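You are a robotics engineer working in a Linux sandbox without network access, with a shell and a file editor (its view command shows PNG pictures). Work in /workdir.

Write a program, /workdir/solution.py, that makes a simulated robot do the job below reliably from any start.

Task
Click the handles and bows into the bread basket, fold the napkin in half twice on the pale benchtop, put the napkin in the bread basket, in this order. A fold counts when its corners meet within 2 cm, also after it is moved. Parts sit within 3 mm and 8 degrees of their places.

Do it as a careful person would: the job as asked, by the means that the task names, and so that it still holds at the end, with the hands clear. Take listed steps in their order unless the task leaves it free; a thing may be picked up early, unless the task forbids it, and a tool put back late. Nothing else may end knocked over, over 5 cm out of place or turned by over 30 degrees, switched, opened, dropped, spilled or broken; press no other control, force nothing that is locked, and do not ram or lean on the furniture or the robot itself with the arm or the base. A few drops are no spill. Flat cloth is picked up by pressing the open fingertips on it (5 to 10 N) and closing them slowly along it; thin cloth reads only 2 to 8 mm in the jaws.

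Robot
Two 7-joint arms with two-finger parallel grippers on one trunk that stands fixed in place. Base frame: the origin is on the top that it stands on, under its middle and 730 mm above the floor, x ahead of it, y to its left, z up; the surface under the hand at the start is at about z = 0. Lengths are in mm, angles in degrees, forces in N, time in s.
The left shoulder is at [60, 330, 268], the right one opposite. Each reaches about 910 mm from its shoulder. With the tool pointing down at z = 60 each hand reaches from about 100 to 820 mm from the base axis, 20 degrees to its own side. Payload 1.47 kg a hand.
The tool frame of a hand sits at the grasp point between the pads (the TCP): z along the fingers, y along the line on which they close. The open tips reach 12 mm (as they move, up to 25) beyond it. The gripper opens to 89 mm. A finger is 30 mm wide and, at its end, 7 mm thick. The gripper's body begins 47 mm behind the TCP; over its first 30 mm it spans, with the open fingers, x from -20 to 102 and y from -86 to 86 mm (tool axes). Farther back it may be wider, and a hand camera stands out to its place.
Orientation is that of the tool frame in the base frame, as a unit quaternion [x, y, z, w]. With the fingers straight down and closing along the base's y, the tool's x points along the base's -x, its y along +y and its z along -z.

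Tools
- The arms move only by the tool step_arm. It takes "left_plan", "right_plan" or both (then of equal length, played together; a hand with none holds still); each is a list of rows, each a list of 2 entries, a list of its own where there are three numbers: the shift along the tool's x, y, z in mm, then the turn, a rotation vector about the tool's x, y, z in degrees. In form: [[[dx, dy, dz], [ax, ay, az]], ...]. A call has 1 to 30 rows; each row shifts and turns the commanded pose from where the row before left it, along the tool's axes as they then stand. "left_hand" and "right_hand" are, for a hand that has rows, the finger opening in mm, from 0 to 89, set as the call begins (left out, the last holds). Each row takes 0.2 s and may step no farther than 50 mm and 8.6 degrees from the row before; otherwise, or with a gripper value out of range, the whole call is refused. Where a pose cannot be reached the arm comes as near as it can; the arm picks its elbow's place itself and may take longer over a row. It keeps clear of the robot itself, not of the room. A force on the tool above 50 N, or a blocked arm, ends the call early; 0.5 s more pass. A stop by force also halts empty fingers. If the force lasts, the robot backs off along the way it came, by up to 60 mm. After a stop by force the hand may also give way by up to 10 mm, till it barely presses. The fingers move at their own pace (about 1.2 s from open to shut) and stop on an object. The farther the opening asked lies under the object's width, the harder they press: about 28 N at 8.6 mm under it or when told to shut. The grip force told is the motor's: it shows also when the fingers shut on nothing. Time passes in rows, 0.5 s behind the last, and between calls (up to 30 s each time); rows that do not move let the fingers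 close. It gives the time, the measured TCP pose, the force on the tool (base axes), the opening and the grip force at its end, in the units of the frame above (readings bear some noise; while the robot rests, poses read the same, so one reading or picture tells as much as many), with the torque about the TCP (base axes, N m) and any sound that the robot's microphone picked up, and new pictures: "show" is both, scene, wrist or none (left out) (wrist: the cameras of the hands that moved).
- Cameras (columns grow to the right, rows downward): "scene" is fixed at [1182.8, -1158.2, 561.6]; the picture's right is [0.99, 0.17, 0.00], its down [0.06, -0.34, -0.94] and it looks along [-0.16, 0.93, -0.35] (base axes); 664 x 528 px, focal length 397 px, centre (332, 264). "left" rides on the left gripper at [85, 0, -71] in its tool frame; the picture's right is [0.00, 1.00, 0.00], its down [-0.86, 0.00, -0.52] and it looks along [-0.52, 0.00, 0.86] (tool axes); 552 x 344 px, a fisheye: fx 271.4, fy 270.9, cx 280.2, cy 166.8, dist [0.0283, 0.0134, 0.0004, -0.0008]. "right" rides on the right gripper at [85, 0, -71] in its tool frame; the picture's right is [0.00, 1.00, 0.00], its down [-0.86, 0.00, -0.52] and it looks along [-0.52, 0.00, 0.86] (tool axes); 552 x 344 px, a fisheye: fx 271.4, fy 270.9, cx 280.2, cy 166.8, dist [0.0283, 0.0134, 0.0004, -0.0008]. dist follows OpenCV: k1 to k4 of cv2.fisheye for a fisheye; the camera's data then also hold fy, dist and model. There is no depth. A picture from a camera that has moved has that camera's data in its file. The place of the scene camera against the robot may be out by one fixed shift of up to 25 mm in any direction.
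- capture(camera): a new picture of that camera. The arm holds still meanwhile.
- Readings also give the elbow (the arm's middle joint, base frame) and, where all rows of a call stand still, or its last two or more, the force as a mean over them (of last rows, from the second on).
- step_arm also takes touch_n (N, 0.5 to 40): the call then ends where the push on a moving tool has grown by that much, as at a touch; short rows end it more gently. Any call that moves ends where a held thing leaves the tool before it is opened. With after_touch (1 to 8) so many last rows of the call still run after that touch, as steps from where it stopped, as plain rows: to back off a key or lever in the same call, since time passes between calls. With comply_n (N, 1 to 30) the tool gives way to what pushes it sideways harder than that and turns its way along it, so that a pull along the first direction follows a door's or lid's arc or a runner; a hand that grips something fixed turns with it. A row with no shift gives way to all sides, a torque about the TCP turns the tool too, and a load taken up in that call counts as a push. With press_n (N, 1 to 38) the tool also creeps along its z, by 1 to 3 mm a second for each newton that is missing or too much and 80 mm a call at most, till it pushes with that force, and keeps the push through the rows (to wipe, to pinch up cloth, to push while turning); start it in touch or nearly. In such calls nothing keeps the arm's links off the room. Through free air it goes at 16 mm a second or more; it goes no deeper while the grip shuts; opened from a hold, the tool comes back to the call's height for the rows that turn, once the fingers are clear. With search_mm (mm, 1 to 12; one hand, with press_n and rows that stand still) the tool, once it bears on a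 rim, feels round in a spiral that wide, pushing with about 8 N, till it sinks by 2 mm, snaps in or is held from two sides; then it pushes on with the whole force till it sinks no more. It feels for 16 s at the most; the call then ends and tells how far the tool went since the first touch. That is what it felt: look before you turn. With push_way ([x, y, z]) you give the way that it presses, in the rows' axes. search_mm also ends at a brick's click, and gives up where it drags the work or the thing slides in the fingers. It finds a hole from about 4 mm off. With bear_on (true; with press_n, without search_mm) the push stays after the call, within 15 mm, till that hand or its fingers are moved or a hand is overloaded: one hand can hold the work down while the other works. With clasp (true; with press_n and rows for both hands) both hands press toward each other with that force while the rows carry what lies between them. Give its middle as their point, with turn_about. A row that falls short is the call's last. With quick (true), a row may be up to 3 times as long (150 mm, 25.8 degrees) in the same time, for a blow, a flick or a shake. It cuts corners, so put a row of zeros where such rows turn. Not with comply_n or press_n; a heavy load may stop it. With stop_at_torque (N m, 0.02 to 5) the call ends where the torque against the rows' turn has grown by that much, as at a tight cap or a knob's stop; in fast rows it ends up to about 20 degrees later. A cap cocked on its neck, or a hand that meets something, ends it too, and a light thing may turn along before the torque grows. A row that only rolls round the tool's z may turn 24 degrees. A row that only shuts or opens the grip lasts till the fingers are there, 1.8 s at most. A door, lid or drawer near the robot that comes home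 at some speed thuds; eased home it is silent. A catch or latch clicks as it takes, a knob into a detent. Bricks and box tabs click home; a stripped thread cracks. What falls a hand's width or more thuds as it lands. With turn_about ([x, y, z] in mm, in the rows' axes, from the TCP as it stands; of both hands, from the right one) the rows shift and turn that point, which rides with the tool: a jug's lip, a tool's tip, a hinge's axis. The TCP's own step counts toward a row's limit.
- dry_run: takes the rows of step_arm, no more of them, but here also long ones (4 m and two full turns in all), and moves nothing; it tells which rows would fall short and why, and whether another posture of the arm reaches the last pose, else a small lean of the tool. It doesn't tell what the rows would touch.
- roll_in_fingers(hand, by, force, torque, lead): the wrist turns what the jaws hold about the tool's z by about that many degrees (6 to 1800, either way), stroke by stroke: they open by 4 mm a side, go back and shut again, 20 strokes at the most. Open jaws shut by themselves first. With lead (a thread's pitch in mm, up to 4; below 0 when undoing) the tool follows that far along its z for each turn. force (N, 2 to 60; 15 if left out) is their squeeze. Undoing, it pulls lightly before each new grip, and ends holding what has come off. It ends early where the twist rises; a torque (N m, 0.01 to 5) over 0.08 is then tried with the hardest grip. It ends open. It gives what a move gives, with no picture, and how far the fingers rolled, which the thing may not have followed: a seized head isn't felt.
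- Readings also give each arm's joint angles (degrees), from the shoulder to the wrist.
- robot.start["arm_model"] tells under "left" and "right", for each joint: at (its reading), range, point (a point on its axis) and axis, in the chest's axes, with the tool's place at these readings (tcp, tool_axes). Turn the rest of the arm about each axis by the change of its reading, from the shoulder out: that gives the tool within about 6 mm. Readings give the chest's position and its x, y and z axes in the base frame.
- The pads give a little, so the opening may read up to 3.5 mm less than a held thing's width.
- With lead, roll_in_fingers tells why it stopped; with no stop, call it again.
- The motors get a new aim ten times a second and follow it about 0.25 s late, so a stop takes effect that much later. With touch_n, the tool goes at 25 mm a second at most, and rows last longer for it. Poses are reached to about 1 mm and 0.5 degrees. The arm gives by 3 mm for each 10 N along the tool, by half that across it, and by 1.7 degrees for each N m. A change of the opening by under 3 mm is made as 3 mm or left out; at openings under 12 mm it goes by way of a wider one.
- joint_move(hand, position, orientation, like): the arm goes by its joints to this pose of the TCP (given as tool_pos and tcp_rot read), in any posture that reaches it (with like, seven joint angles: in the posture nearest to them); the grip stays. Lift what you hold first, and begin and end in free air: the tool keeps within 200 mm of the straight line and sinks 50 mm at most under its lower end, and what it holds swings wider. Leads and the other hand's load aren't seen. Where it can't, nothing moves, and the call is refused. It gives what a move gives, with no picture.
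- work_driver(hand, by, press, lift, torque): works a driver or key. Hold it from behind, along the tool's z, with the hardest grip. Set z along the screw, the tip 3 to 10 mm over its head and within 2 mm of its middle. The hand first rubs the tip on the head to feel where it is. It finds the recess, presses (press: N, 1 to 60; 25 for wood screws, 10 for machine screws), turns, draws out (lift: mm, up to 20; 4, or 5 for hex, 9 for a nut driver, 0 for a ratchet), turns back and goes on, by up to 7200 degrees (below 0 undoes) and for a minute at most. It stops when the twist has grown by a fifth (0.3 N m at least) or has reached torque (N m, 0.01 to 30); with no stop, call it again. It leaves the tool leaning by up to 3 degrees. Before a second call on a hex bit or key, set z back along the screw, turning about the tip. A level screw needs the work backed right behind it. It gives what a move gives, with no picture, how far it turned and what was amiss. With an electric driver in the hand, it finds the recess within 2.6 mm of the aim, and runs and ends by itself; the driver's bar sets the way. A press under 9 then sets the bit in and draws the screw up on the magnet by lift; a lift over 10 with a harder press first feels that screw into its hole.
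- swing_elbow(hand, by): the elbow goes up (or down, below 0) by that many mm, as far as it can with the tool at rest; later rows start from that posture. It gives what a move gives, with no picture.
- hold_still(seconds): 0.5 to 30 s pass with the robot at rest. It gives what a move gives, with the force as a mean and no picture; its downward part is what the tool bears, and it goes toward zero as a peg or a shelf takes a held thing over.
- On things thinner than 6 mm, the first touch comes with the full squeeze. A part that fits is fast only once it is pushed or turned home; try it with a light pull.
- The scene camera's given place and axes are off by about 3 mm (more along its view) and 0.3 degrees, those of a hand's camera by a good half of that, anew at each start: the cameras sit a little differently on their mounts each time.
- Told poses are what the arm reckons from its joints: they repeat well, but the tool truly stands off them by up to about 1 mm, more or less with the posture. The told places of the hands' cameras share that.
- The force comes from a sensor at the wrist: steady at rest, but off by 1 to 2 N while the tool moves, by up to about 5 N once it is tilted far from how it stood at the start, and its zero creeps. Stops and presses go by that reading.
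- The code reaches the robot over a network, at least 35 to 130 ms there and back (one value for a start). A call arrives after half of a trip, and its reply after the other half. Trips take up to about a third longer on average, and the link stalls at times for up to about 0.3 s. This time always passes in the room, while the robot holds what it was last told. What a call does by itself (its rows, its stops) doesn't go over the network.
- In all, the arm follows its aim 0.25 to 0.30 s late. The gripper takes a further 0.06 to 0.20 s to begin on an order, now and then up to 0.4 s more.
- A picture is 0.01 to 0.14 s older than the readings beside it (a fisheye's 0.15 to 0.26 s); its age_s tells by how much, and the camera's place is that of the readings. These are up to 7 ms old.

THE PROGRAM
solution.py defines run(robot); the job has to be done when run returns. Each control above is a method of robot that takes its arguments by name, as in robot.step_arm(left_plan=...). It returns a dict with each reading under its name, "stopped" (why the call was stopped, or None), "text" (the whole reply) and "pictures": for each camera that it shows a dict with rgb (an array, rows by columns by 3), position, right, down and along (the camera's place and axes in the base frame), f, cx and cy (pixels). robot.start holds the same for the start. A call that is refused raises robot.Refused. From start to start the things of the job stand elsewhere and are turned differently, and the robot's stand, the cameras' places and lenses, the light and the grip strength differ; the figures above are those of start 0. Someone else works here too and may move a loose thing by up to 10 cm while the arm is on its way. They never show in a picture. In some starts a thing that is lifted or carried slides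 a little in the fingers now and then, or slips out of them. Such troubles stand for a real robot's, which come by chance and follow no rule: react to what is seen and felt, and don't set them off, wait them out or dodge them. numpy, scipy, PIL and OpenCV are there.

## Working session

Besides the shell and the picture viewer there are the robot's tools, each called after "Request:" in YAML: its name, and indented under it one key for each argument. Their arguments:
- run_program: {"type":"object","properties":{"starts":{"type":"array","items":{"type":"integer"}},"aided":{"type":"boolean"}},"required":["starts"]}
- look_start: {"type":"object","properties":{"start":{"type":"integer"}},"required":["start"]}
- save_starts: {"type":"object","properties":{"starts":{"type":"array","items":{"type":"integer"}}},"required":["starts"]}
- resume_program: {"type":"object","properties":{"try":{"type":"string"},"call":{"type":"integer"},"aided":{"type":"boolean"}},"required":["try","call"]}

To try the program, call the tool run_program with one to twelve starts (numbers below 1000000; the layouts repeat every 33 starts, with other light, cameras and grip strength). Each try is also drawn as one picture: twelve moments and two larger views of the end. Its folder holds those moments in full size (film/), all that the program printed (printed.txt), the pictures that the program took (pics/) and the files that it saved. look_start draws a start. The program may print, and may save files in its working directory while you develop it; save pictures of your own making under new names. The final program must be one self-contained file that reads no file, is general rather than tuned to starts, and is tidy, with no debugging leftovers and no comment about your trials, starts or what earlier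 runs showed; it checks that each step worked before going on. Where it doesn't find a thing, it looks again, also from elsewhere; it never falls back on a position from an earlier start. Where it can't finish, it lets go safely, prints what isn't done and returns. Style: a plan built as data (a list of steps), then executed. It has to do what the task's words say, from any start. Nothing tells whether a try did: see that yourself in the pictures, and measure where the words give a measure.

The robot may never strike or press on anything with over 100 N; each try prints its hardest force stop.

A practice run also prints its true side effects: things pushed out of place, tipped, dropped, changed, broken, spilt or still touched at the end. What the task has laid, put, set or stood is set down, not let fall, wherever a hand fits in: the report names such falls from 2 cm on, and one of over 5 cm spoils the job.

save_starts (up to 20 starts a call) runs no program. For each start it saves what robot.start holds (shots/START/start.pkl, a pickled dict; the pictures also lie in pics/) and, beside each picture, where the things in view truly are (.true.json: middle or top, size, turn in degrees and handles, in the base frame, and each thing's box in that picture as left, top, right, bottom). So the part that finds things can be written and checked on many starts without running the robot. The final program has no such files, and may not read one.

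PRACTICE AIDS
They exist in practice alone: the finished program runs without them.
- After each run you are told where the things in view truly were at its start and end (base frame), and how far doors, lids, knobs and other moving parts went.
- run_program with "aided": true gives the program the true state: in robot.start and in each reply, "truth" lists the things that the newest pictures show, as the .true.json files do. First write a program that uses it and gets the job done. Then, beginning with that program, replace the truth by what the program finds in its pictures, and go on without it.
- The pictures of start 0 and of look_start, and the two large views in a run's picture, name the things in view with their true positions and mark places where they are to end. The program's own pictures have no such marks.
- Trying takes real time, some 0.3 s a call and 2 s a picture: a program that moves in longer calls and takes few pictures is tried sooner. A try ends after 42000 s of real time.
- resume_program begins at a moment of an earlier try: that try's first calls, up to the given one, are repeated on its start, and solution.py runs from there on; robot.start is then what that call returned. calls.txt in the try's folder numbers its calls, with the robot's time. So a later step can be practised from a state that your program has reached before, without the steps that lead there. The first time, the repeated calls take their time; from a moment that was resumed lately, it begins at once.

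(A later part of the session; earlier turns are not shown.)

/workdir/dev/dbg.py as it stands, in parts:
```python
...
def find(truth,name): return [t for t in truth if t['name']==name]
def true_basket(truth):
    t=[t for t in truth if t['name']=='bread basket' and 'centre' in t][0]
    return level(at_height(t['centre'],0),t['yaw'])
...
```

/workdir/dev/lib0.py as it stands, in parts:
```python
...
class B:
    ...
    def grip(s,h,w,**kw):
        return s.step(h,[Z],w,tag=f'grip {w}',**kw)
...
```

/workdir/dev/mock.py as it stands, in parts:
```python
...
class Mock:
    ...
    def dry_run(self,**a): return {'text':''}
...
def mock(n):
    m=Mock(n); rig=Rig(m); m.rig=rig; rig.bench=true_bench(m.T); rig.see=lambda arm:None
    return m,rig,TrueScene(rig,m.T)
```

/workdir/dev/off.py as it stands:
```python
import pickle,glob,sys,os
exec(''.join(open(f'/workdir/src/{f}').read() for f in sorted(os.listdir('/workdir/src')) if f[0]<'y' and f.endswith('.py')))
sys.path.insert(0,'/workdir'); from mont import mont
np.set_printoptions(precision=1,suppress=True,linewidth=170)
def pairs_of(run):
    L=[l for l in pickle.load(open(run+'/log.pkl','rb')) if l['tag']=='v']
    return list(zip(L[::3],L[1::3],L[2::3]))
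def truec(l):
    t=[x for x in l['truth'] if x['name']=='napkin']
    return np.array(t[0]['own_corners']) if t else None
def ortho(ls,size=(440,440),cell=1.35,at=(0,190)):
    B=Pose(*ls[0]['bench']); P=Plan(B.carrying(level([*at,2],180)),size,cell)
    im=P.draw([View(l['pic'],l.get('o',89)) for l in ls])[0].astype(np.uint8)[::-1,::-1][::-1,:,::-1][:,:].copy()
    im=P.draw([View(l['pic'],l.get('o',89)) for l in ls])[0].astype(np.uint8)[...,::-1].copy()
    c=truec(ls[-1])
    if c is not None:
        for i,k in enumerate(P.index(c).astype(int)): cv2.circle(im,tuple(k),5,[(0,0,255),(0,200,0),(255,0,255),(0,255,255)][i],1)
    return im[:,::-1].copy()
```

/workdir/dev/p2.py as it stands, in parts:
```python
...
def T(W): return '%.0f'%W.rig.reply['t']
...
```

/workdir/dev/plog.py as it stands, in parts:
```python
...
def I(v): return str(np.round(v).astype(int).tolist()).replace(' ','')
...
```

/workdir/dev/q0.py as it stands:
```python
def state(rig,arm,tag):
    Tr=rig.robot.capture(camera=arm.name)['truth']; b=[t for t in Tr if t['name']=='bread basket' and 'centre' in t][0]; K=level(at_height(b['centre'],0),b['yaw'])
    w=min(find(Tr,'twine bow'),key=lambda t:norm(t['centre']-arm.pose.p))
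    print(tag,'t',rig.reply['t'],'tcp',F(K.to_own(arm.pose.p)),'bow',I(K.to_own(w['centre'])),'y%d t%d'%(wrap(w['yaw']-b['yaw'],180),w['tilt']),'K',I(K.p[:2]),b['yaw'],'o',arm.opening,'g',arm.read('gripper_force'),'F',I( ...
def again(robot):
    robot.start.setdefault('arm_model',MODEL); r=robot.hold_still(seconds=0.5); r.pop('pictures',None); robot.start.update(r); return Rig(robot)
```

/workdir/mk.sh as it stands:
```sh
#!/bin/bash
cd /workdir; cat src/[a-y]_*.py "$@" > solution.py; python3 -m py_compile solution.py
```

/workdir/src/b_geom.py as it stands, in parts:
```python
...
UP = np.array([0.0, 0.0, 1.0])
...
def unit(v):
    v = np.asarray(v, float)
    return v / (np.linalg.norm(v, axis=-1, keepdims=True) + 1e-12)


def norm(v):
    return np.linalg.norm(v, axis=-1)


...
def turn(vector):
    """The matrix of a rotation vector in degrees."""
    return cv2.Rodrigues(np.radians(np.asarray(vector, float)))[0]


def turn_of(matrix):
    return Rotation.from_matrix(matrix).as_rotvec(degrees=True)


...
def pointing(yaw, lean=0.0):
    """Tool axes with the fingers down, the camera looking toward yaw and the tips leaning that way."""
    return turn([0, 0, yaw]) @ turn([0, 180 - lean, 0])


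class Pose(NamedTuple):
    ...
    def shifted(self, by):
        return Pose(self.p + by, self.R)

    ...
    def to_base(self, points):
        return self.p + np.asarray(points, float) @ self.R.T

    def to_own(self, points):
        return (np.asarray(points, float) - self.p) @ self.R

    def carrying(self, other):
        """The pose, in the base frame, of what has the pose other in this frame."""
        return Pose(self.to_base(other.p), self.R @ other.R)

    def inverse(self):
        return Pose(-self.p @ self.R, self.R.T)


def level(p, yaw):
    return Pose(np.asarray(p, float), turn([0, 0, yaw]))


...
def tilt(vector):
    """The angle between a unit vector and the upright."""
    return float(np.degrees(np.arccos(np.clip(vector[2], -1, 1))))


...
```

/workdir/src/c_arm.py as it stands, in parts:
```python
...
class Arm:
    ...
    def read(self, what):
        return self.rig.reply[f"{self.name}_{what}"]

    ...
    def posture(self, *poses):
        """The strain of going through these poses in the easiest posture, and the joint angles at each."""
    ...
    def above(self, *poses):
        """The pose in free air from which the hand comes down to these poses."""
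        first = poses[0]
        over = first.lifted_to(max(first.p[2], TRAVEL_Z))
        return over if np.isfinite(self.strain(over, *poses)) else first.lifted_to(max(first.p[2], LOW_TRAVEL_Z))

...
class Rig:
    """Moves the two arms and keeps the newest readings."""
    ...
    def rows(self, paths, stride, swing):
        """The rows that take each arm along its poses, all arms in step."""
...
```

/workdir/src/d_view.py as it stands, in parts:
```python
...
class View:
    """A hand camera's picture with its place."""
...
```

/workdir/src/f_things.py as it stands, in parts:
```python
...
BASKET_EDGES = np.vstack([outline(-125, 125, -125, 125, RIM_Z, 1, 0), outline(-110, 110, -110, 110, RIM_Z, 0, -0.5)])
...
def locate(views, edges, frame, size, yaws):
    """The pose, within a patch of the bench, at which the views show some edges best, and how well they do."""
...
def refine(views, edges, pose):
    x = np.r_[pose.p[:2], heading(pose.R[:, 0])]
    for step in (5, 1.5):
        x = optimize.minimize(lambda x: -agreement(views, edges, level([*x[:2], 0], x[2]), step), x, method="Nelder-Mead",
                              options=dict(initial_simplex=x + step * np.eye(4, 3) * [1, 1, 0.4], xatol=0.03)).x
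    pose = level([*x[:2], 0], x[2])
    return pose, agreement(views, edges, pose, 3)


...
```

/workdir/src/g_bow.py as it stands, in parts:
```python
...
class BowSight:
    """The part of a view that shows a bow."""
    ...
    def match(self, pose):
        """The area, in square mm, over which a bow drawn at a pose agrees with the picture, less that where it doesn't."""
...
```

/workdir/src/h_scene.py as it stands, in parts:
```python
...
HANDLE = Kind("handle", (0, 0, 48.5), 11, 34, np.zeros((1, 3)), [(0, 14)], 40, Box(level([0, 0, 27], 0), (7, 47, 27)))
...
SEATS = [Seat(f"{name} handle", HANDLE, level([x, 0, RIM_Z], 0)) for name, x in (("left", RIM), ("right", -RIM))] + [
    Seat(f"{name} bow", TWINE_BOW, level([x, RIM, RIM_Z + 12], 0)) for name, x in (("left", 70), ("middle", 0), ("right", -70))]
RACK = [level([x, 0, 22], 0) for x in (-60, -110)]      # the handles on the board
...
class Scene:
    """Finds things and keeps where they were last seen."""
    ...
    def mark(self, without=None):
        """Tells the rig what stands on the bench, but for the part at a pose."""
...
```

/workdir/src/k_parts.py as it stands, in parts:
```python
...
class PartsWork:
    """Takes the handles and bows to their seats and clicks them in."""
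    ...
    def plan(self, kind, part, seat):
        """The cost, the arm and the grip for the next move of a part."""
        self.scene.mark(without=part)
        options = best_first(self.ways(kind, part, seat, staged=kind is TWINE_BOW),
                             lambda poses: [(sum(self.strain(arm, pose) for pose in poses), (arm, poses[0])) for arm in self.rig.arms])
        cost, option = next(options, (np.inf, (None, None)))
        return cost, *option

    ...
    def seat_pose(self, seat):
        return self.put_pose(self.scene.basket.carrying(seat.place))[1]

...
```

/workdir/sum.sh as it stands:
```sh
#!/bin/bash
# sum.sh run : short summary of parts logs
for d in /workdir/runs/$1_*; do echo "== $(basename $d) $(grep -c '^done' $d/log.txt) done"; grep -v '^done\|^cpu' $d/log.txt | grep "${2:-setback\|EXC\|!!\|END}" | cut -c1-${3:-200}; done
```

Request:
run_program:
  starts: [99,103,117,109,116,119]
  aided: true

```text
start 99: the program ran to its end; ended at 463 s after 267 calls; force stops 1, the hardest at 50 N; side effects: bb bow1 is still touched; picture: runs/092_start99/film.png
truly, at the start (base frame, mm): rope handle middle [727.0, -399.0, 44.0], turned 127.0 degrees; rope handle middle [697.0, -359.0, 44.0], turned 127.0 degrees; twine bow middle [600.0, -175.0, 10.0], turned -1.0 degrees; twine bow middle [540.0, -291.0, 14.0], turned -55.0 degrees; twine bow middle [633.0, -356.0, 19.0], turned -54.0 degrees; napkin middle [361.0, -149.0, 13.0], its own corners [[512.0, -134.0, 2.0], [431.0, -145.0, 1.0], [192.0, -148.0, 1.0], [344.0, -217.0, 1.0]], 29% lying open; pale benchtop top [276.0, -247.0, 0.0], turned 135.0 degrees; bread basket top [187.0, 103.0, 5.0], turned 135.0 degrees; bread basket middle [187.0, 103.0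, 23.0], turned 135.0 degrees; wound flower pot middle [283.0, -657.0, 38.0], turned 135.0 degrees; handle board middle [661.0, -311.0, 11.0], turned 127.0 degrees
truly, at the end (base frame, mm): rope handle middle [270.0, 13.0, 68.0], turned 135.0 degrees; rope handle middle [102.0, 178.0, 68.0], turned -45.0 degrees; twine bow middle [54.0, 61.0, 49.0], turned -48.0 degrees; twine bow middle [131.0, 95.0, 205.0], turned -87.0 degrees; twine bow middle [104.0, 12.0, 49.0], turned -41.0 degrees; napkin middle [361.0, -149.0, 13.0], its own corners [[512.0, -134.0, 2.0], [431.0, -145.0, 1.0], [192.0, -148.0, 1.0], [344.0, -217.0, 1.0]], 29% lying open; pale benchtop top [276.0, -247.0, 0.0], turned 135.0 degrees; bread basket top [186.0, 95.0, 5.0], turned 135.0 degrees; bread basket middle [186.0, 95.0, 23.0], turned 135.0 degrees

start 103: the program ran to its end; ended at 447 s after 253 calls; force stops 0; side effects: none; picture: runs/092_start103/film.png
truly, at the start (base frame, mm): rope handle middle [411.0, -567.0, 44.0], turned 91.0 degrees; rope handle middle [409.0, -517.0, 44.0], turned 91.0 degrees; twine bow middle [339.0, -362.0, 17.0], turned -45.0 degrees; twine bow middle [473.0, -417.0, 19.0], turned -103.0 degrees; twine bow middle [445.0, -322.0, 19.0], turned -47.0 degrees; napkin middle [241.0, -151.0, 15.0], its own corners [[370.0, -219.0, 1.0], [311.0, -204.0, 1.0], [131.0, -47.0, 1.0], [212.0, -187.0, 7.0]], 24% lying open; pale benchtop top [170.0, -120.0, 0.0], turned 90.0 degrees; bread basket top [355.0, 190.0, 5.0], turned 90.0 degrees; bread basket middle [355.0, 190.0, 23.0], turned 90.0 degrees
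truly, at the end (base frame, mm): rope handle middle [346.0, 71.0, 68.0], turned 90.0 degrees; rope handle middle [345.0, 306.0, 68.0], turned 90.0 degrees; twine bow middle [490.0, -94.0, 14.0], turned 160.0 degrees; twine bow middle [472.0, -416.0, 19.0], turned -103.0 degrees; twine bow middle [231.0, 261.0, 54.0], turned -70.0 degrees; napkin middle [241.0, -151.0, 15.0], its own corners [[370.0, -219.0, 1.0], [311.0, -204.0, 1.0], [131.0, -47.0, 1.0], [212.0, -187.0, 7.0]], 24% lying open; pale benchtop top [170.0, -120.0, 0.0], turned 90.0 degrees; bread basket top [346.0, 188.0, 5.0], turned 90.0 degrees; bread basket middle [346.0, 188.0, 23.0], turned 90.0 degrees

start 117: the program ran to its end; ended at 618 s after 383 calls; force stops 0; side effects: none; picture: runs/092_start117/film.png
truly, at the start (base frame, mm): rope handle middle [329.0, -607.0, 44.0], turned 88.0 degrees; rope handle middle [331.0, -557.0, 44.0], turned 88.0 degrees; twine bow middle [379.0, -370.0, 19.0], turned 17.0 degrees; twine bow middle [310.0, -363.0, 19.0], turned 42.0 degrees; napkin middle [131.0, -168.0, 16.0], its own corners [[253.0, -235.0, 1.0], [198.0, -221.0, 1.0], [-18.0, -93.0, 1.0], [117.0, -207.0, 9.0]], 26% lying open; pale benchtop top [120.0, -170.0, 0.0], turned 90.0 degrees; bread basket top [305.0, 140.0, 5.0], turned 90.0 degrees; lantern foot middle [-165.0, -615.0, 83.0], turned 90.0 degrees; bread basket middle [305.0, 140.0, 23.0], turned 90.0 degrees; dyed twine ball middle [-225.0, -735.0, 34.0], turned -50.0 degrees; wound flower pot middle [-165.0, -465.0, 38.0], turned 90.0 degrees; handle board middle [333.0, -497.0, 11.0], turned 88.0 degrees
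truly, at the end (base frame, mm): rope handle middle [291.0, 25.0, 68.0], turned 89.0 degrees; rope handle middle [295.0, 260.0, 68.0], turned 89.0 degrees; twine bow middle [358.0, -529.0, 19.0], turned 3.0 degrees; twine bow middle [176.0, 214.0, 50.0], turned -63.0 degrees; twine bow middle [447.0, -689.0, 8.0], turned -30.0 degrees; napkin middle [131.0, -168.0, 16.0], its own corners [[253.0, -235.0, 1.0], [198.0, -221.0, 1.0], [-18.0, -93.0, 1.0], [117.0, -207.0, 9.0]], 26% lying open; pale benchtop top [120.0, -170.0, 0.0], turned 90.0 degrees; bread basket top [293.0, 143.0, 5.0], turned 89.0 degrees; bread basket middle [293.0, 143.0, 23.0], turned 89.0 degrees

start 109: the program ran to its end; ended at 204 s after 121 calls; force stops 0; side effects: bb bow2 is still touched; picture: runs/092_start109/film.png
truly, at the start (base frame, mm): rope handle middle [712.0, -369.0, 44.0], turned 126.0 degrees; rope handle middle [682.0, -328.0, 44.0], turned 126.0 degrees; twine bow middle [528.0, -258.0, 14.0], turned -60.0 degrees; twine bow middle [568.0, -307.0, 14.0], turned -87.0 degrees; twine bow middle [677.0, -271.0, 24.0], turned 39.0 degrees; napkin middle [362.0, -197.0, 12.0], its own corners [[487.0, -123.0, 1.0], [428.0, -176.0, 1.0], [213.0, -252.0, 1.0], [396.0, -248.0, 1.0]], 27% lying open; pale benchtop top [276.0, -247.0, 0.0], turned 135.0 degrees; bread basket top [187.0, 103.0, 5.0], turned 135.0 degrees; wound flower pot middle [283.0, -657.0, 38.0], turned 135.0 degrees; handle board middle [647.0, -279.0, 11.0], turned 126.0 degrees; lantern foot middle [389.0, -764.0, 83.0], turned 135.0 degrees; bread basket middle [187.0, 103.0, 23.0], turned 135.0 degrees
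truly, at the end (base frame, mm): rope handle middle [269.0, 11.0, 68.0], turned 135.0 degrees; rope handle middle [102.0, 177.0, 68.0], turned -45.0 degrees; twine bow middle [528.0, -258.0, 14.0], turned -60.0 degrees; twine bow middle [568.0, -307.0, 14.0], turned -87.0 degrees; twine bow middle [137.0, 97.0, 202.0], turned 92.0 degrees; napkin middle [362.0, -197.0, 12.0], its own corners [[487.0, -123.0, 1.0], [428.0, -176.0, 1.0], [213.0, -252.0, 1.0], [396.0, -248.0, 1.0]], 27% lying open; pale benchtop top [276.0, -247.0, 0.0], turned 135.0 degrees; bread basket top [186.0, 94.0, 5.0], turned 135.0 degrees; bread basket middle [186.0, 94.0, 23.0], turned 135.0 degrees

start 116: the program ran to its end; ended at 421 s after 253 calls; force stops 0; side effects: none; picture: runs/092_start116/film.png
truly, at the start (base frame, mm): rope handle middle [399.0, -200.0, 44.0], turned 99.0 degrees; rope handle middle [392.0, -151.0, 44.0], turned 99.0 degrees; twine bow middle [305.0, 10.0, 19.0], turned 176.0 degrees; twine bow middle [409.0, -37.0, 25.0], turned 99.0 degrees; twine bow middle [418.0, 35.0, 19.0], turned 180.0 degrees; napkin middle [253.0, 190.0, 14.0], its own corners [[396.0, 155.0, 1.0], [322.0, 159.0, 1.0], [102.0, 259.0, 1.0], [259.0, 126.0, 1.0]], 31% lying open; pale benchtop top [120.0, 230.0, 0.0], turned 90.0 degrees; bread basket top [305.0, 540.0, 5.0], turned 90.0 degrees; handle board middle [382.0, -92.0, 11.0], turned 99.0 degrees; bread basket middle [305.0, 540.0, 23.0], turned 90.0 degrees
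truly, at the end (base frame, mm): rope handle middle [297.0, 420.0, 68.0], turned 89.0 degrees; rope handle middle [302.0, 655.0, 68.0], turned 89.0 degrees; twine bow middle [131.0, 610.0, 14.0], turned -92.0 degrees; napkin middle [253.0, 190.0, 14.0], its own corners [[396.0, 155.0, 1.0], [322.0, 159.0, 1.0], [102.0, 259.0, 1.0], [259.0, 126.0, 1.0]], 31% lying open; pale benchtop top [120.0, 230.0, 0.0], turned 90.0 degrees; bread basket top [299.0, 538.0, 5.0], turned 89.0 degrees; bread basket middle [299.0, 538.0, 23.0], turned 89.0 degrees

start 119: the program ran to its end; ended at 129 s after 89 calls; force stops 0; side effects: bb handle1 is still touched; picture: runs/092_start119/film.png
truly, at the start (base frame, mm): rope handle middle [370.0, -499.0, 44.0], turned 86.0 degrees; rope handle middle [374.0, -449.0, 44.0], turned 86.0 degrees; twine bow middle [415.0, -258.0, 16.0], turned -160.0 degrees; twine bow middle [417.0, -341.0, 25.0], turned 86.0 degrees; twine bow middle [346.0, -246.0, 10.0], turned -64.0 degrees; napkin middle [241.0, -78.0, 14.0], its own corners [[370.0, -173.0, 1.0], [303.0, -131.0, 1.0], [110.0, 34.0, 1.0], [184.0, -138.0, 1.0]], 29% lying open; pale benchtop top [120.0, -70.0, 0.0], turned 90.0 degrees; bread basket top [305.0, 240.0, 5.0], turned 90.0 degrees; handle board middle [378.0, -389.0, 11.0], turned 86.0 degrees; bread basket middle [305.0, 240.0, 23.0], turned 90.0 degrees
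truly, at the end (base frame, mm): rope handle middle [370.0, -499.0, 44.0], turned 86.0 degrees; rope handle middle [306.0, 202.0, 195.0], turned 179.0 degrees; twine bow middle [415.0, -258.0, 16.0], turned -160.0 degrees; twine bow middle [417.0, -341.0, 25.0], turned 86.0 degrees; napkin middle [241.0, -78.0, 14.0], its own corners [[370.0, -173.0, 1.0], [303.0, -131.0, 1.0], [110.0, 34.0, 1.0], [184.0, -138.0, 1.0]], 29% lying open; pale benchtop top [120.0, -70.0, 0.0], turned 90.0 degrees; bread basket top [305.0, 240.0, 5.0], turned 90.0 degrees; bread basket middle [305.0, 240.0, 23.0], turned 90.0 degrees
```

```bash
cd /workdir; ./sum.sh 092
```

```text
== 092_start103 2 done
   !! step_arm 261.6 stopped in row 4 (right hand): the held thing left the tool; the commanded pose is now the measured one
setback (click in the left bow): the left bow has not clicked
setback (click in the left bow): the bow is not seen in the fingers
setback (click in the left bow): the bow is not seen in the fingers
   !! step_arm 437.3 stopped in row 6 (left hand): the held thing left the tool; the commanded pose is now the measured one
setback (click in the left bow): the bow is not in the fingers
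END 446 basket [315,225] 0 ['[-117,0,68]y0t0', '[118,1,68]y0t0', '[-282,-144,14]y70t180', '[-604,-126,19]y-13t90', '[73,115,54]y20t25']
== 092_start109 2 done
setback (click in the left bow): there is no place to set the bow down
setback (click in the left bow): there is no place to set the bow down
setback (click in the left bow): there is no place to set the bow down
setback (click in the left bow): there is no place to set the bow down
END 204 basket [312,227] 0 ['[-117,0,68]y0t0', '[118,1,68]y0t0', '[-491,7,14]y-15t180', '[-554,13,14]y-42t180', '[37,33,202]y-43t16']
== 092_start116 2 done
setback (click in the left bow): the left bow does not go into its holes
setback (click in the left bow): the left bow has not clicked
setback (click in the left bow): the bow is not seen in the fingers
setback (click in the left bow): the bow is not in the fingers
END 421 basket [305,225] -1 ['[-118,0,68]y0t0', '[117,-1,68]y0t0', '[-528,-15,19]y87t90', '[69,169,14]y-1t180', '[-423,-160,8]y0t66']
== 092_start117 2 done
setback (click in the left bow): the fingers met something on their way to the bow
   !! step_arm 269.2 stopped in row 7 (right hand): the held thing left the tool; the commanded pose is now the measured one
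setback (click in the left bow): the left bow has not clicked
setback (click in the left bow): the bow is not in the fingers
setback (click in the left bow): the bow is not in the fingers
END 618 basket [319,229] -1 ['[-118,0,68]y0t0', '[117,0,68]y0t0', '[-671,-77,19]y-86t90', '[69,118,50]y28t0', '[-829,-168,8]y61t66']
== 092_start119 0 done
setback (click in the left handle): the right arm can't get there
setback (click in the left handle): the right arm can't get there
setback (click in the left handle): the right arm can't get there
setback (click in the left handle): the right arm can't get there
END 129 basket [315,216] 0 ['[-739,-65,44]y-4t0', '[-38,-1,195]y89t38', '[-498,-110,16]y-70t98', '[-581,-112,25]y-4t0']
== 092_start99 4 done
setback (click in the right handle): the right handle does not go into its holes
   !! step_arm 200.0 stopped in row 10 (right hand): the force on the tool passed its limit at 50 N (the readings are from after the stop); the commanded pose is now the m
setback (click in the right bow): the bow is not in the fingers
setback (click in the right bow): no hand can look at [34. 85. 25.]
setback (click in the right bow): no hand can look at [34. 85. 25.]
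setback (click in the right bow): no hand can look at [34. 85. 25.]
END 463 basket [308,222] 0 ['[-117,-1,68]y0t0', '[118,1,68]y0t0', '[69,117,49]y-3t0', '[39,39,205]y-42t153', '[-1,117,49]y4t0']
```

```bash
cd /workdir && for n in 103 109 116; do echo == $n; tail -n +11 runs/092_start$n/log.txt | cut -c1-130 | grep -v '^done\|^END\|^cpu' | head -32; done
```

```text
== 103
  222 take r l-60 hold [-16,5] o 38.5 t90(90) d[0.9,0.8,0.3] y-0
   measure [2.9,0.1,3.1] [-5,-2,1] t94(88) d[0.4,-1.0,-2.2] y1 o 38.5
   measure [0.2,0.9,0.3] [1,0,2] t51(46) d[-1.7,0.0,-0.9] y-2 o 38.5
    approach l33 short 9.1 F [0,0,1]
   in 259 dz 2.7 basket [-0.3,-0.0]y0.0 ['[4.2, -0.6, -7.1]']
   !! step_arm 261.6 stopped in row 4 (right hand): the held thing left the tool; the commanded pose is now the measured one
   pressed 263 False dz -14.4 o 0.0
setback (click in the left bow): the left bow has not clicked
  313 take l l-15 hold [11,1] o 38.5 t103(103) d[0.8,-0.2,1.4] y-0
   measure [-1.3,0.2,-1.0] [-2,0,-2] t104(103) d[0.5,1.1,-0.1] y1 o 38.5
    approach l12 short 0.0 F [0,1,1]
   laid [0,80]
  357 take l l2 hold [0,7] o 37.4 t88(90) d[0.7,0.6,1.2] y0
setback (click in the left bow): the bow is not seen in the fingers
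    approach l0 short 0.3 F [0,1,1]
   laid [0,80]
  398 take l l2 hold [0,7] o 38.2 t88(90) d[1.3,0.9,1.3] y0
setback (click in the left bow): the bow is not seen in the fingers
    approach l-0 short -0.4 F [0,1,1]
   laid [0,80]
   !! step_arm 437.3 stopped in row 6 (left hand): the held thing left the tool; the commanded pose is now the measured one
setback (click in the left bow): the bow is not in the fingers
== 109
  199 take r l2 hold [1,8] o 38.4 t2(2) d[0.6,0.4,0.5] y0
   measure [0.4,0.6,0.4] [20,-3,-1] t22(4) d[1.3,-2.3,0.2] y3 o 38.4
setback (click in the left bow): there is no place to set the bow down
setback (click in the left bow): there is no place to set the bow down
setback (click in the left bow): there is no place to set the bow down
setback (click in the left bow): there is no place to set the bow down
== 116
  179 take l l5 hold [0,7] o 38.0 t5(0) d[-0.5,-0.2,0.5] y0
   measure [0.5,0.9,0.5] [9,2,2] t14(0) d[-0.2,0.6,0.1] y-2 o 38.0
   measure [-1.3,-0.2,-1.2] [-2,-2,-1] t12(23) d[-1.9,-0.2,-0.3] y-0 o 38.0
    approach l-6 short 6.7 F [1,0,0]
setback (click in the left bow): the left bow does not go into its holes
   measure [-0.3,-0.1,-0.3] [-1,1,1] t12(23) d[-1.6,-0.9,-0.2] y-0 o 38.0
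    approach l-6 short -0.9 F [0,0,0]
   in 227 dz -0.9 basket [-1.1,-13.1]y0.2 []
   pressed 236 False dz -1.9 o 38.0
setback (click in the left bow): the left bow has not clicked
  277 take r l14 hold [-1,8] o 37.6 t94(90) d[-1.2,-0.3,-1.6] y0
setback (click in the left bow): the bow is not seen in the fingers
    approach l-14 short 1.1 F [0,0,0]
   laid [-120,80]
  320 take r l-1 hold [0,8] o 37.6 t71(66) d[1.3,-0.3,-1.5] y0
   measure [1.1,-1.1,1.0] [7,-2,3] t64(66) d[-0.4,-1.0,0.4] y-3 o 37.6
    approach l-4 short -0.4 F [0,0,0]
   laid [-120,80]
  360 take r l-2 hold [0,6] o 37.6 t71(66) d[-1.4,-1.3,-1.2] y-0
   measure [-0.0,-0.7,-0.0] [7,-2,0] t64(66) d[-0.6,-0.7,-0.0] y-2 o 37.6
    approach l-3 short -0.1 F [0,0,0]
   laid [-120,80]
  399 take r l-1 hold [0,7] o 38.0 t71(66) d[-1.6,-1.3,-1.1] y0
   measure [-0.4,0.1,-0.3] [7,-1,0] t64(66) d[-0.2,-0.5,-0.3] y-1 o 38.0
    approach l-4 short -0.2 F [0,0,1]
   laid [-120,80]
setback (click in the left bow): the bow is not in the fingers
```

```bash
cd /workdir && tail -n +6 runs/092_start99/log.txt | cut -c1-130 | grep -v '^done\|^END\|^cpu' | head -36; echo ==;  tail -n +11 runs/092_start117/log.txt | cut -c1-130 | grep -v '^done\|^END\|^cpu' | head -14
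```

```text
  136 take r l0 hold [0,-35] o 8.7 
    approach l0 short 11.7 F [0,0,0]
setback (click in the right handle): the right handle does not go into its holes
    approach l0 short 10.1 F [0,-1,0]
   in 196 dz 3.6 basket [-0.4,1.6]y-0.3 ['[3.6, 2.1, -6.5]']
   !! step_arm 200.0 stopped in row 10 (right hand): the force on the tool passed its limit at 50 N (the readings are from after t
   pressed 202 True dz -7.5 o 10.9
  248 take r l-36 hold [-10,2] o 38.4 t53(52) d[-1.7,0.9,0.5] y1
   measure [0.5,1.3,0.5] [3,3,2] t55(51) d[0.1,0.4,-0.7] y-0 o 38.4
   measure [0.4,0.0,0.4] [-2,1,0] t39(38) d[-1.5,-0.3,0.1] y-1 o 38.4
    approach l21 short 8.6 F [1,0,0]
   in 270 dz -1.4 basket [-0.4,0.3]y0.3 ['[-3.3, -4.8, -1.4]', 'snap']
   pressed 272 True dz -1.4 o 47.3
  302 take r l-42 hold [-11,1] o 38.1 t92(90) d[-1.4,0.2,0.6] y0
   measure [-0.4,-0.0,-0.4] [4,-1,-2] t88(90) d[-0.6,1.2,0.3] y-0 o 38.1
   measure [0.1,-0.0,0.1] [0,0,-1] t64(66) d[-0.7,-0.7,0.4] y1 o 38.1
    approach l46 short 8.2 F [1,-1,0]
   in 320 dz -0.1 basket [-0.4,-1.0]y0.5 ['[0.3, 1.8, -9.0]']
   pressed 323 True dz -1.3 o 46.8
setback (click in the right bow): the bow is not in the fingers
setback (click in the right bow): no hand can look at [34. 85. 25.]
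setback (click in the right bow): no hand can look at [34. 85. 25.]
setback (click in the right bow): no hand can look at [34. 85. 25.]
==
    approach l20 short 12.9 F [0,0,0]
setback (click in the left bow): the fingers met something on their way to the bow
  237 take r l-52 hold [-15,3] o 37.5 t92(90) d[2.1,1.0,-1.0] y-1
   measure [1.4,1.2,1.5] [5,0,2] t97(90) d[-0.5,-0.6,-2.0] y0 o 37.5
   measure [0.2,-0.2,0.2] [-1,1,3] t62(56) d[-1.5,-0.1,-1.9] y-1 o 37.5
    approach l44 short 10.3 F [0,0,1]
   in 266 dz 3.4 basket [0.2,0.0]y0.3 ['[-2.3, 4.0, -7.1]']
   !! step_arm 269.2 stopped in row 7 (right hand): the held thing left the tool; the commanded pose is now the measured one
   pressed 271 False dz -14.3 o 0.0
setback (click in the left bow): the left bow has not clicked
  315 take r l19 hold [11,7] o 28.3 t89(90) d[1.2,0.7,0.2] y0
   measure [-0.1,1.7,-0.1] [14,20,-5] t105(106) d[0.6,-0.9,0.1] y-10 o 28.3
    approach l14 short 1.2 F [0,0,1]
   laid [-520,80]
```

```bash
cd /workdir && cat > dev/inhand.py <<'E'
exec(open('/workdir/dev/mock.py').read())
def samples(runs):
    for d in sorted(sum([glob.glob(f'/workdir/runs/{r}_*') for r in runs],[])):
        first=True; last=None
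        for l in pickle.load(open(d+'/log.pkl','rb')):
            if l['tag']!='measure' or 'prior' not in l: continue
            tool=Pose(*l['tool']); prior=Pose(*l['prior'])
            if last is not None and norm(prior.p-last[1].p)<1e-6: prior=last[0]
            last=(prior,Pose(*l['held']))
            b=tool.carrying(prior); ts=find(l['truth'],'twine bow')
            if not ts: continue
            t=min(ts,key=lambda t:norm(t['centre']-b.p))
            Rs=[turn([0,0,t['yaw']+f])@turn([s*t['tilt'],0,0]) for f in (0,180) for s in (1,-1)]
            R=min(Rs,key=lambda R:norm(turn_of(R.T@b.R))); true=Pose(np.array(t['centre'])+R@[0,0,9.5],R)
            yield d[-8:],l,View(l['pic'],l['o'],Pose(*l['mount'])),tool,prior,tool.inverse().carrying(true)
def e(held,true): 
    return np.r_[true.to_own(held.to_base([0,0,-23]))-[0,0,-23],turn_of(true.R.T@held.R)]
E
cat > /tmp/c.py <<'E'
exec(open('/workdir/dev/inhand.py').read())
def fitw(sights,guess,spreads,w):
    spreads=np.array(spreads,float)
    pose=lambda x:guess.carrying(Pose(x[:3]*spreads[:3],turn(x[3:]*spreads[3:])))
    x=np.zeros(6)
    for _ in range(2): 
        r=optimize.minimize(lambda x:w*x@x/2-sights[0].match(pose(x)),x,method='Nelder-Mead',options=dict(initial_simplex=x+np.eye(7,6),maxfev=200)); x=r.x
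    return pose(x),sights[0].match(pose(x))
E=[]
for n,l,view,tool,prior,true in samples(['092']):
    sq=Pose(prior.p*[1,0,1],prior.R); S=[BowSight(view,tool.to_base(sq.p))]; row=[e(sq,true),e(Pose(*l['held']),true)]
    for w in (6,20):
        b,mt=fitw(S,tool.carrying(sq),(1,2,2,4,2,2),w); d=norm(b.p-view.eye.p)-norm(tool.to_base(true.p)-view.eye.p); row.append(e(tool.inverse().carrying(b),true))
        p=view.eye.p+unit(b.p-view.eye.p)*norm(tool.to_base(sq.p)-view.eye.p); row.append(e(tool.inverse().carrying(Pose(p,b.R)),true))
    print(n[-3:],'th%4.0f'%np.degrees(np.arctan2(*(true.R.T@[0,0,-1])[[1,2]])),'m%.0f d%.1f'%(mt,d),' '.join(str(np.round(r[[0,1,3]]).astype(int).tolist()).replace(' ','') for r in row)); E.append(row)
print(np.sqrt(np.mean(np.square(E),0)).round(1)); print(np.median(np.abs(E),0).round(1))
E
python3 /tmp/c.py
```

```text
103 th -28 m298 d-0.8 [-1,-1,-2] [1,-4,-6] [0,-2,-4] [0,-3,-4] [0,-2,-3] [0,-2,-3]
103 th -28 m290 d-0.6 [-1,0,-2] [0,-3,-5] [0,-1,-4] [0,-3,-4] [0,-2,-3] [0,-2,-3]
103 th-100 m249 d1.5 [0,1,0] [0,-1,-2] [0,1,0] [0,0,0] [0,0,0] [0,0,0]
109 th   2 m272 d0.3 [0,-1,-2] [1,7,17] [0,1,3] [0,1,3] [0,0,0] [0,0,0]
116 th  -5 m294 d-1.4 [0,0,5] [-1,3,14] [0,0,6] [0,0,6] [0,0,6] [0,0,6]
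116 th  -5 m271 d-0.7 [0,1,4] [0,4,11] [0,2,6] [0,2,6] [0,2,5] [0,2,5]
116 th  -5 m283 d-0.7 [-1,1,5] [-1,4,11] [-1,2,6] [-1,2,6] [0,2,6] [0,2,6]
116 th -65 m289 d0.1 [0,-3,-5] [1,1,2] [1,1,0] [1,0,0] [1,-1,-3] [1,-1,-3]
116 th -65 m266 d-0.3 [0,-3,-5] [1,0,2] [1,0,0] [1,0,0] [1,-1,-3] [1,-2,-3]
116 th -65 m260 d-0.4 [0,-3,-5] [1,0,2] [1,0,0] [1,-1,0] [0,-2,-3] [0,-2,-3]
117 th  38 m272 d-0.5 [1,2,2] [1,4,7] [1,2,4] [1,2,4] [1,2,3] [1,2,3]
117 th  38 m264 d-1.2 [1,2,2] [0,4,6] [0,3,4] [0,3,4] [1,3,4] [1,3,4]
117 th  89 m189 d1.6 [8,-7,-17] [-2,-1,-2] [6,-6,-17] [6,-6,-17] [7,-7,-16] [7,-7,-16]
117 th  87 m292 d-0.7 [0,2,3] [-1,-6,-16] [0,0,-3] [0,0,-3] [0,1,1] [0,1,1]
117 th -87 m261 d0.1 [0,-1,-3] [0,-1,-3] [0,-1,-3] [0,-1,-3] [0,-1,-3] [0,-1,-3]
117 th -65 m303 d-0.0 [0,-1,-4] [0,1,1] [0,-1,-1] [0,0,-1] [0,-1,-3] [0,-1,-3]
117 th -64 m287 d0.5 [0,-2,-6] [1,0,0] [1,0,-1] [1,0,-1] [0,-1,-4] [0,-1,-4]
117 th -65 m285 d0.1 [0,-1,-4] [0,0,1] [1,0,-1] [1,0,-1] [0,-1,-2] [0,-1,-2]
117 th -66 m296 d0.3 [0,-1,-4] [0,0,1] [0,0,-1] [0,0,-1] [0,-1,-2] [0,-1,-2]
117 th -66 m308 d-0.3 [0,-1,-4] [0,0,1] [0,0,-1] [0,0,-1] [0,-1,-2] [0,-1,-2]
t99 th  20 m373 d-0.5 [4,0,-1] [3,1,1] [3,-1,-1] [3,0,-1] [3,0,-1] [3,0,-1]
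t99 th  20 m377 d-0.3 [2,0,0] [0,1,1] [1,0,0] [1,1,0] [1,1,0] [1,1,0]
t99 th -48 m282 d0.1 [-1,-1,-2] [-1,1,2] [-1,1,1] [-1,0,1] [-1,0,0] [-1,0,0]
t99 th -48 m257 d-0.4 [0,-1,-2] [0,0,2] [0,0,1] [0,0,1] [0,0,0] [0,0,0]
[[1.9 1.9 1.5 4.8 3.9 4.3]
 [0.9 2.7 0.7 7.  3.2 4.6]
 [1.5 1.8 0.8 4.4 3.2 4.3]
 [1.5 1.9 0.6 4.4 3.2 4.3]
 [1.7 1.8 0.7 4.4 3.5 4.3]
 [1.7 1.9 0.6 4.4 3.5 4.3]]
[[0.3 1.2 0.7 3.4 0.4 0.6]
 [0.6 0.9 0.5 2.  1.4 1.7]
 [0.4 0.7 0.5 1.2 0.6 0.9]
 [0.4 0.5 0.5 1.2 0.6 0.9]
 [0.3 0.9 0.4 2.6 0.2 0.5]
 [0.3 1.1 0.5 2.6 0.2 0.5]]
```

```bash
cd /workdir && cat > /tmp/c.py <<'E'
exec(open('/workdir/dev/mock.py').read())
L=pickle.load(open('/workdir/runs/092_start116/log.pkl','rb')); ims=[]
for l in L:
    if 180<l['t']<230:
        b=[t for t in l['truth'] if t['name']=='bread basket' and 'centre' in t]; print(l['tag'],l['t'],b[0]['centre'],b[0]['yaw'],[ (t['centre'],t['tilt']) for t in find(l['truth'],'twine bow') if t['centre'][2]>30])
        if l['tag']=='insert':
            v=View(l['pic'],l['o'],Pose(*l['mount'])); K=true_basket(l['truth']); P,s=locate([v],BASKET_EDGES,K,(700,700),np.arange(-45,45,3)); print(K.to_own(P.p),s); ims.append(l['pic']['rgb'][:,:,::-1])
cv2.imwrite('/tmp/m.png',np.hstack(ims))
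E
python3 /tmp/c.py; grep -c . runs/092_start119/calls.txt; tail -22 runs/092_start119/calls.txt | tr '\n' ';'
```

```text
insert 183.2 [302.0, 538.0, 23.0] 90.0 [([354.0, 538.0, 201.0], 23)]
[ 0.8 -1.5  0. ] 0.3829379135564118
measure 183.2 [302.0, 538.0, 23.0] 90.0 [([354.0, 538.0, 201.0], 23)]
insert 215.3 [301.0, 541.0, 23.0] 88.0 [([348.0, 537.0, 201.0], 23)]
[ 1.  -8.3  0. ] 0.40930776463917734
measure 215.3 [301.0, 541.0, 23.0] 88.0 [([348.0, 537.0, 201.0], 23)]
77
56 105.9 s capture;57 107.5 s joint_move;58 108.7 s joint_move;59 110.0 s joint_move;60 111.0 s step_arm;61 111.0 s capture;62 112.5 s joint_move;63 113.7 s joint_move;64 115.0 s joint_move;65 116.0 s step_arm;66 116.1 s capture;67 117.6 s joint_move;68 118.8 s joint_move;69 120.1 s joint_move;70 121.4 s step_arm;71 122.4 s step_arm;72 122.4 s capture;73 123.9 s joint_move;74 125.2 s joint_move;75 127.7 s joint_move;76 128.7 s step_arm;77 128.8 s capture;
```

View /tmp/m.png

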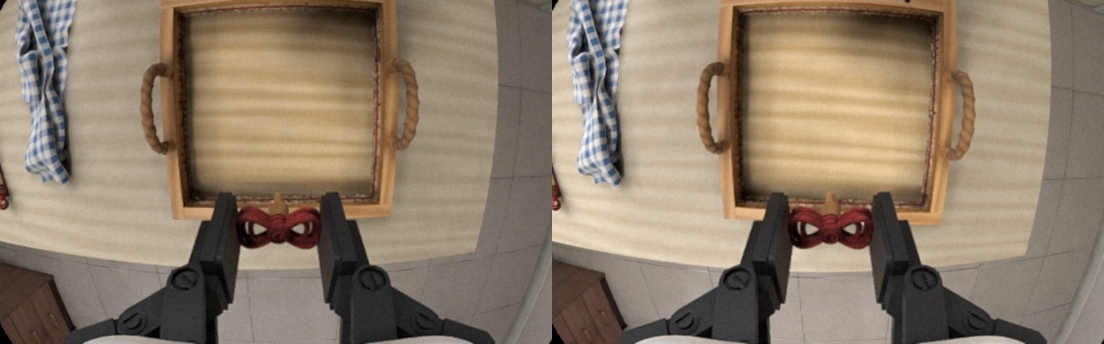

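```bash
cd /workdir && head -60 runs/092_start119/calls.txt | tail -16 | tr '\n' ';'; cat runs/092_start119/log.txt | head -2; cat > dev/q2.py <<'E'
_c=Rig.call
def cc(self,control,**a):
    try: r=_c(self,control,**a)
    except Setback as e: print('REF',I(a.get('position',[0])),I(a.get('like',[0])),str(e)[24:200]); raise
    if control=='joint_move': print('ok',I(a['position']),I(a['like']),I(r[a['hand']+'_joint angles']))
    return r
Rig.call=cc
@guarded
def run(robot):
    rig=again(robot); arm=rig.arms[1]; rig.bench=level([520,-70,0],90); rig.arms[0].parked=True
    P=arm.pose; H=find(robot.capture(camera='right')['truth'],'rope handle'); print(H[0]['tilt'],tilt(-P.R[:,2]))
    for lean in (10,20,30,40):
      for z in (110,150,190):
        Q=Pose(np.array([305,357.5-14*np.sin(np.radians(lean)),z]),pointing(0)); Q=Pose(Q.p,turn([lean,0,0])@Q.R); s,q=arm.posture(Q)
        print(lean,z,'%.1f'%s,q and I(np.degrees(q[0])),robot.dry_run(right_plan=rig.rows({arm:[Q]},4000,360)[arm])['text'][:130].replace('\n',' '))
E
./mk.sh dev/dbg.py dev/plog.py dev/q0.py dev/q2.py; cat > /tmp/c.py <<'E'
exec(open('/workdir/dev/mock.py').read())
m,rig,ts=mock(20); sc=Scene(rig); sc.board,sc.basket=ts.board,ts.basket; sc.mark(); W=PartsWork(sc)
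part=sc.board.carrying(RACK[0]); c,arm,grip=W.plan(HANDLE,part,SEATS[0]); W.arm,W.kind,W.held=arm,HANDLE,grip.inverse().carrying(part); P=W.seat_pose(SEATS[0])
S=P.shifted(25*UP); A=arm.above(S,P); print(c,arm.name,P.p,P.R.round(2).tolist(),A.p,np.degrees(arm.posture(A,S,P)[1]))
E
python3 /tmp/c.py
```

```text
45 89.6 s step_arm;46 90.6 s step_arm;47 92.8 s step_arm;48 93.8 s step_arm;49 96.3 s step_arm;50 97.9 s step_arm;51 99.7 s step_arm;52 101.1 s step_arm;53 103.9 s joint_move;54 104.9 s step_arm;55 105.9 s step_arm;56 105.9 s capture;57 107.5 s joint_move;58 108.7 s joint_move;59 110.0 s joint_move;60 111.0 s step_arm;  101 take r l20 hold [17,-32] o 8.8 
setback (click in the left handle): the right arm can't get there
2.661172794108768 right [301.2 357.5 105. ] [[-0.94, 0.0, 0.34], [0.0, 1.0, -0.0], [-0.34, 0.0, -0.94]] [301.2 357.5 190. ] [[  77.    60.3   -0.6   34.4  -19.2   80.9 -101. ]
 [  76.7   59.1   -0.6   46.2  -20.    70.9  -97.6]
 [  76.6   60.1   -0.6   48.4  -20.4   68.   -96.6]]
```

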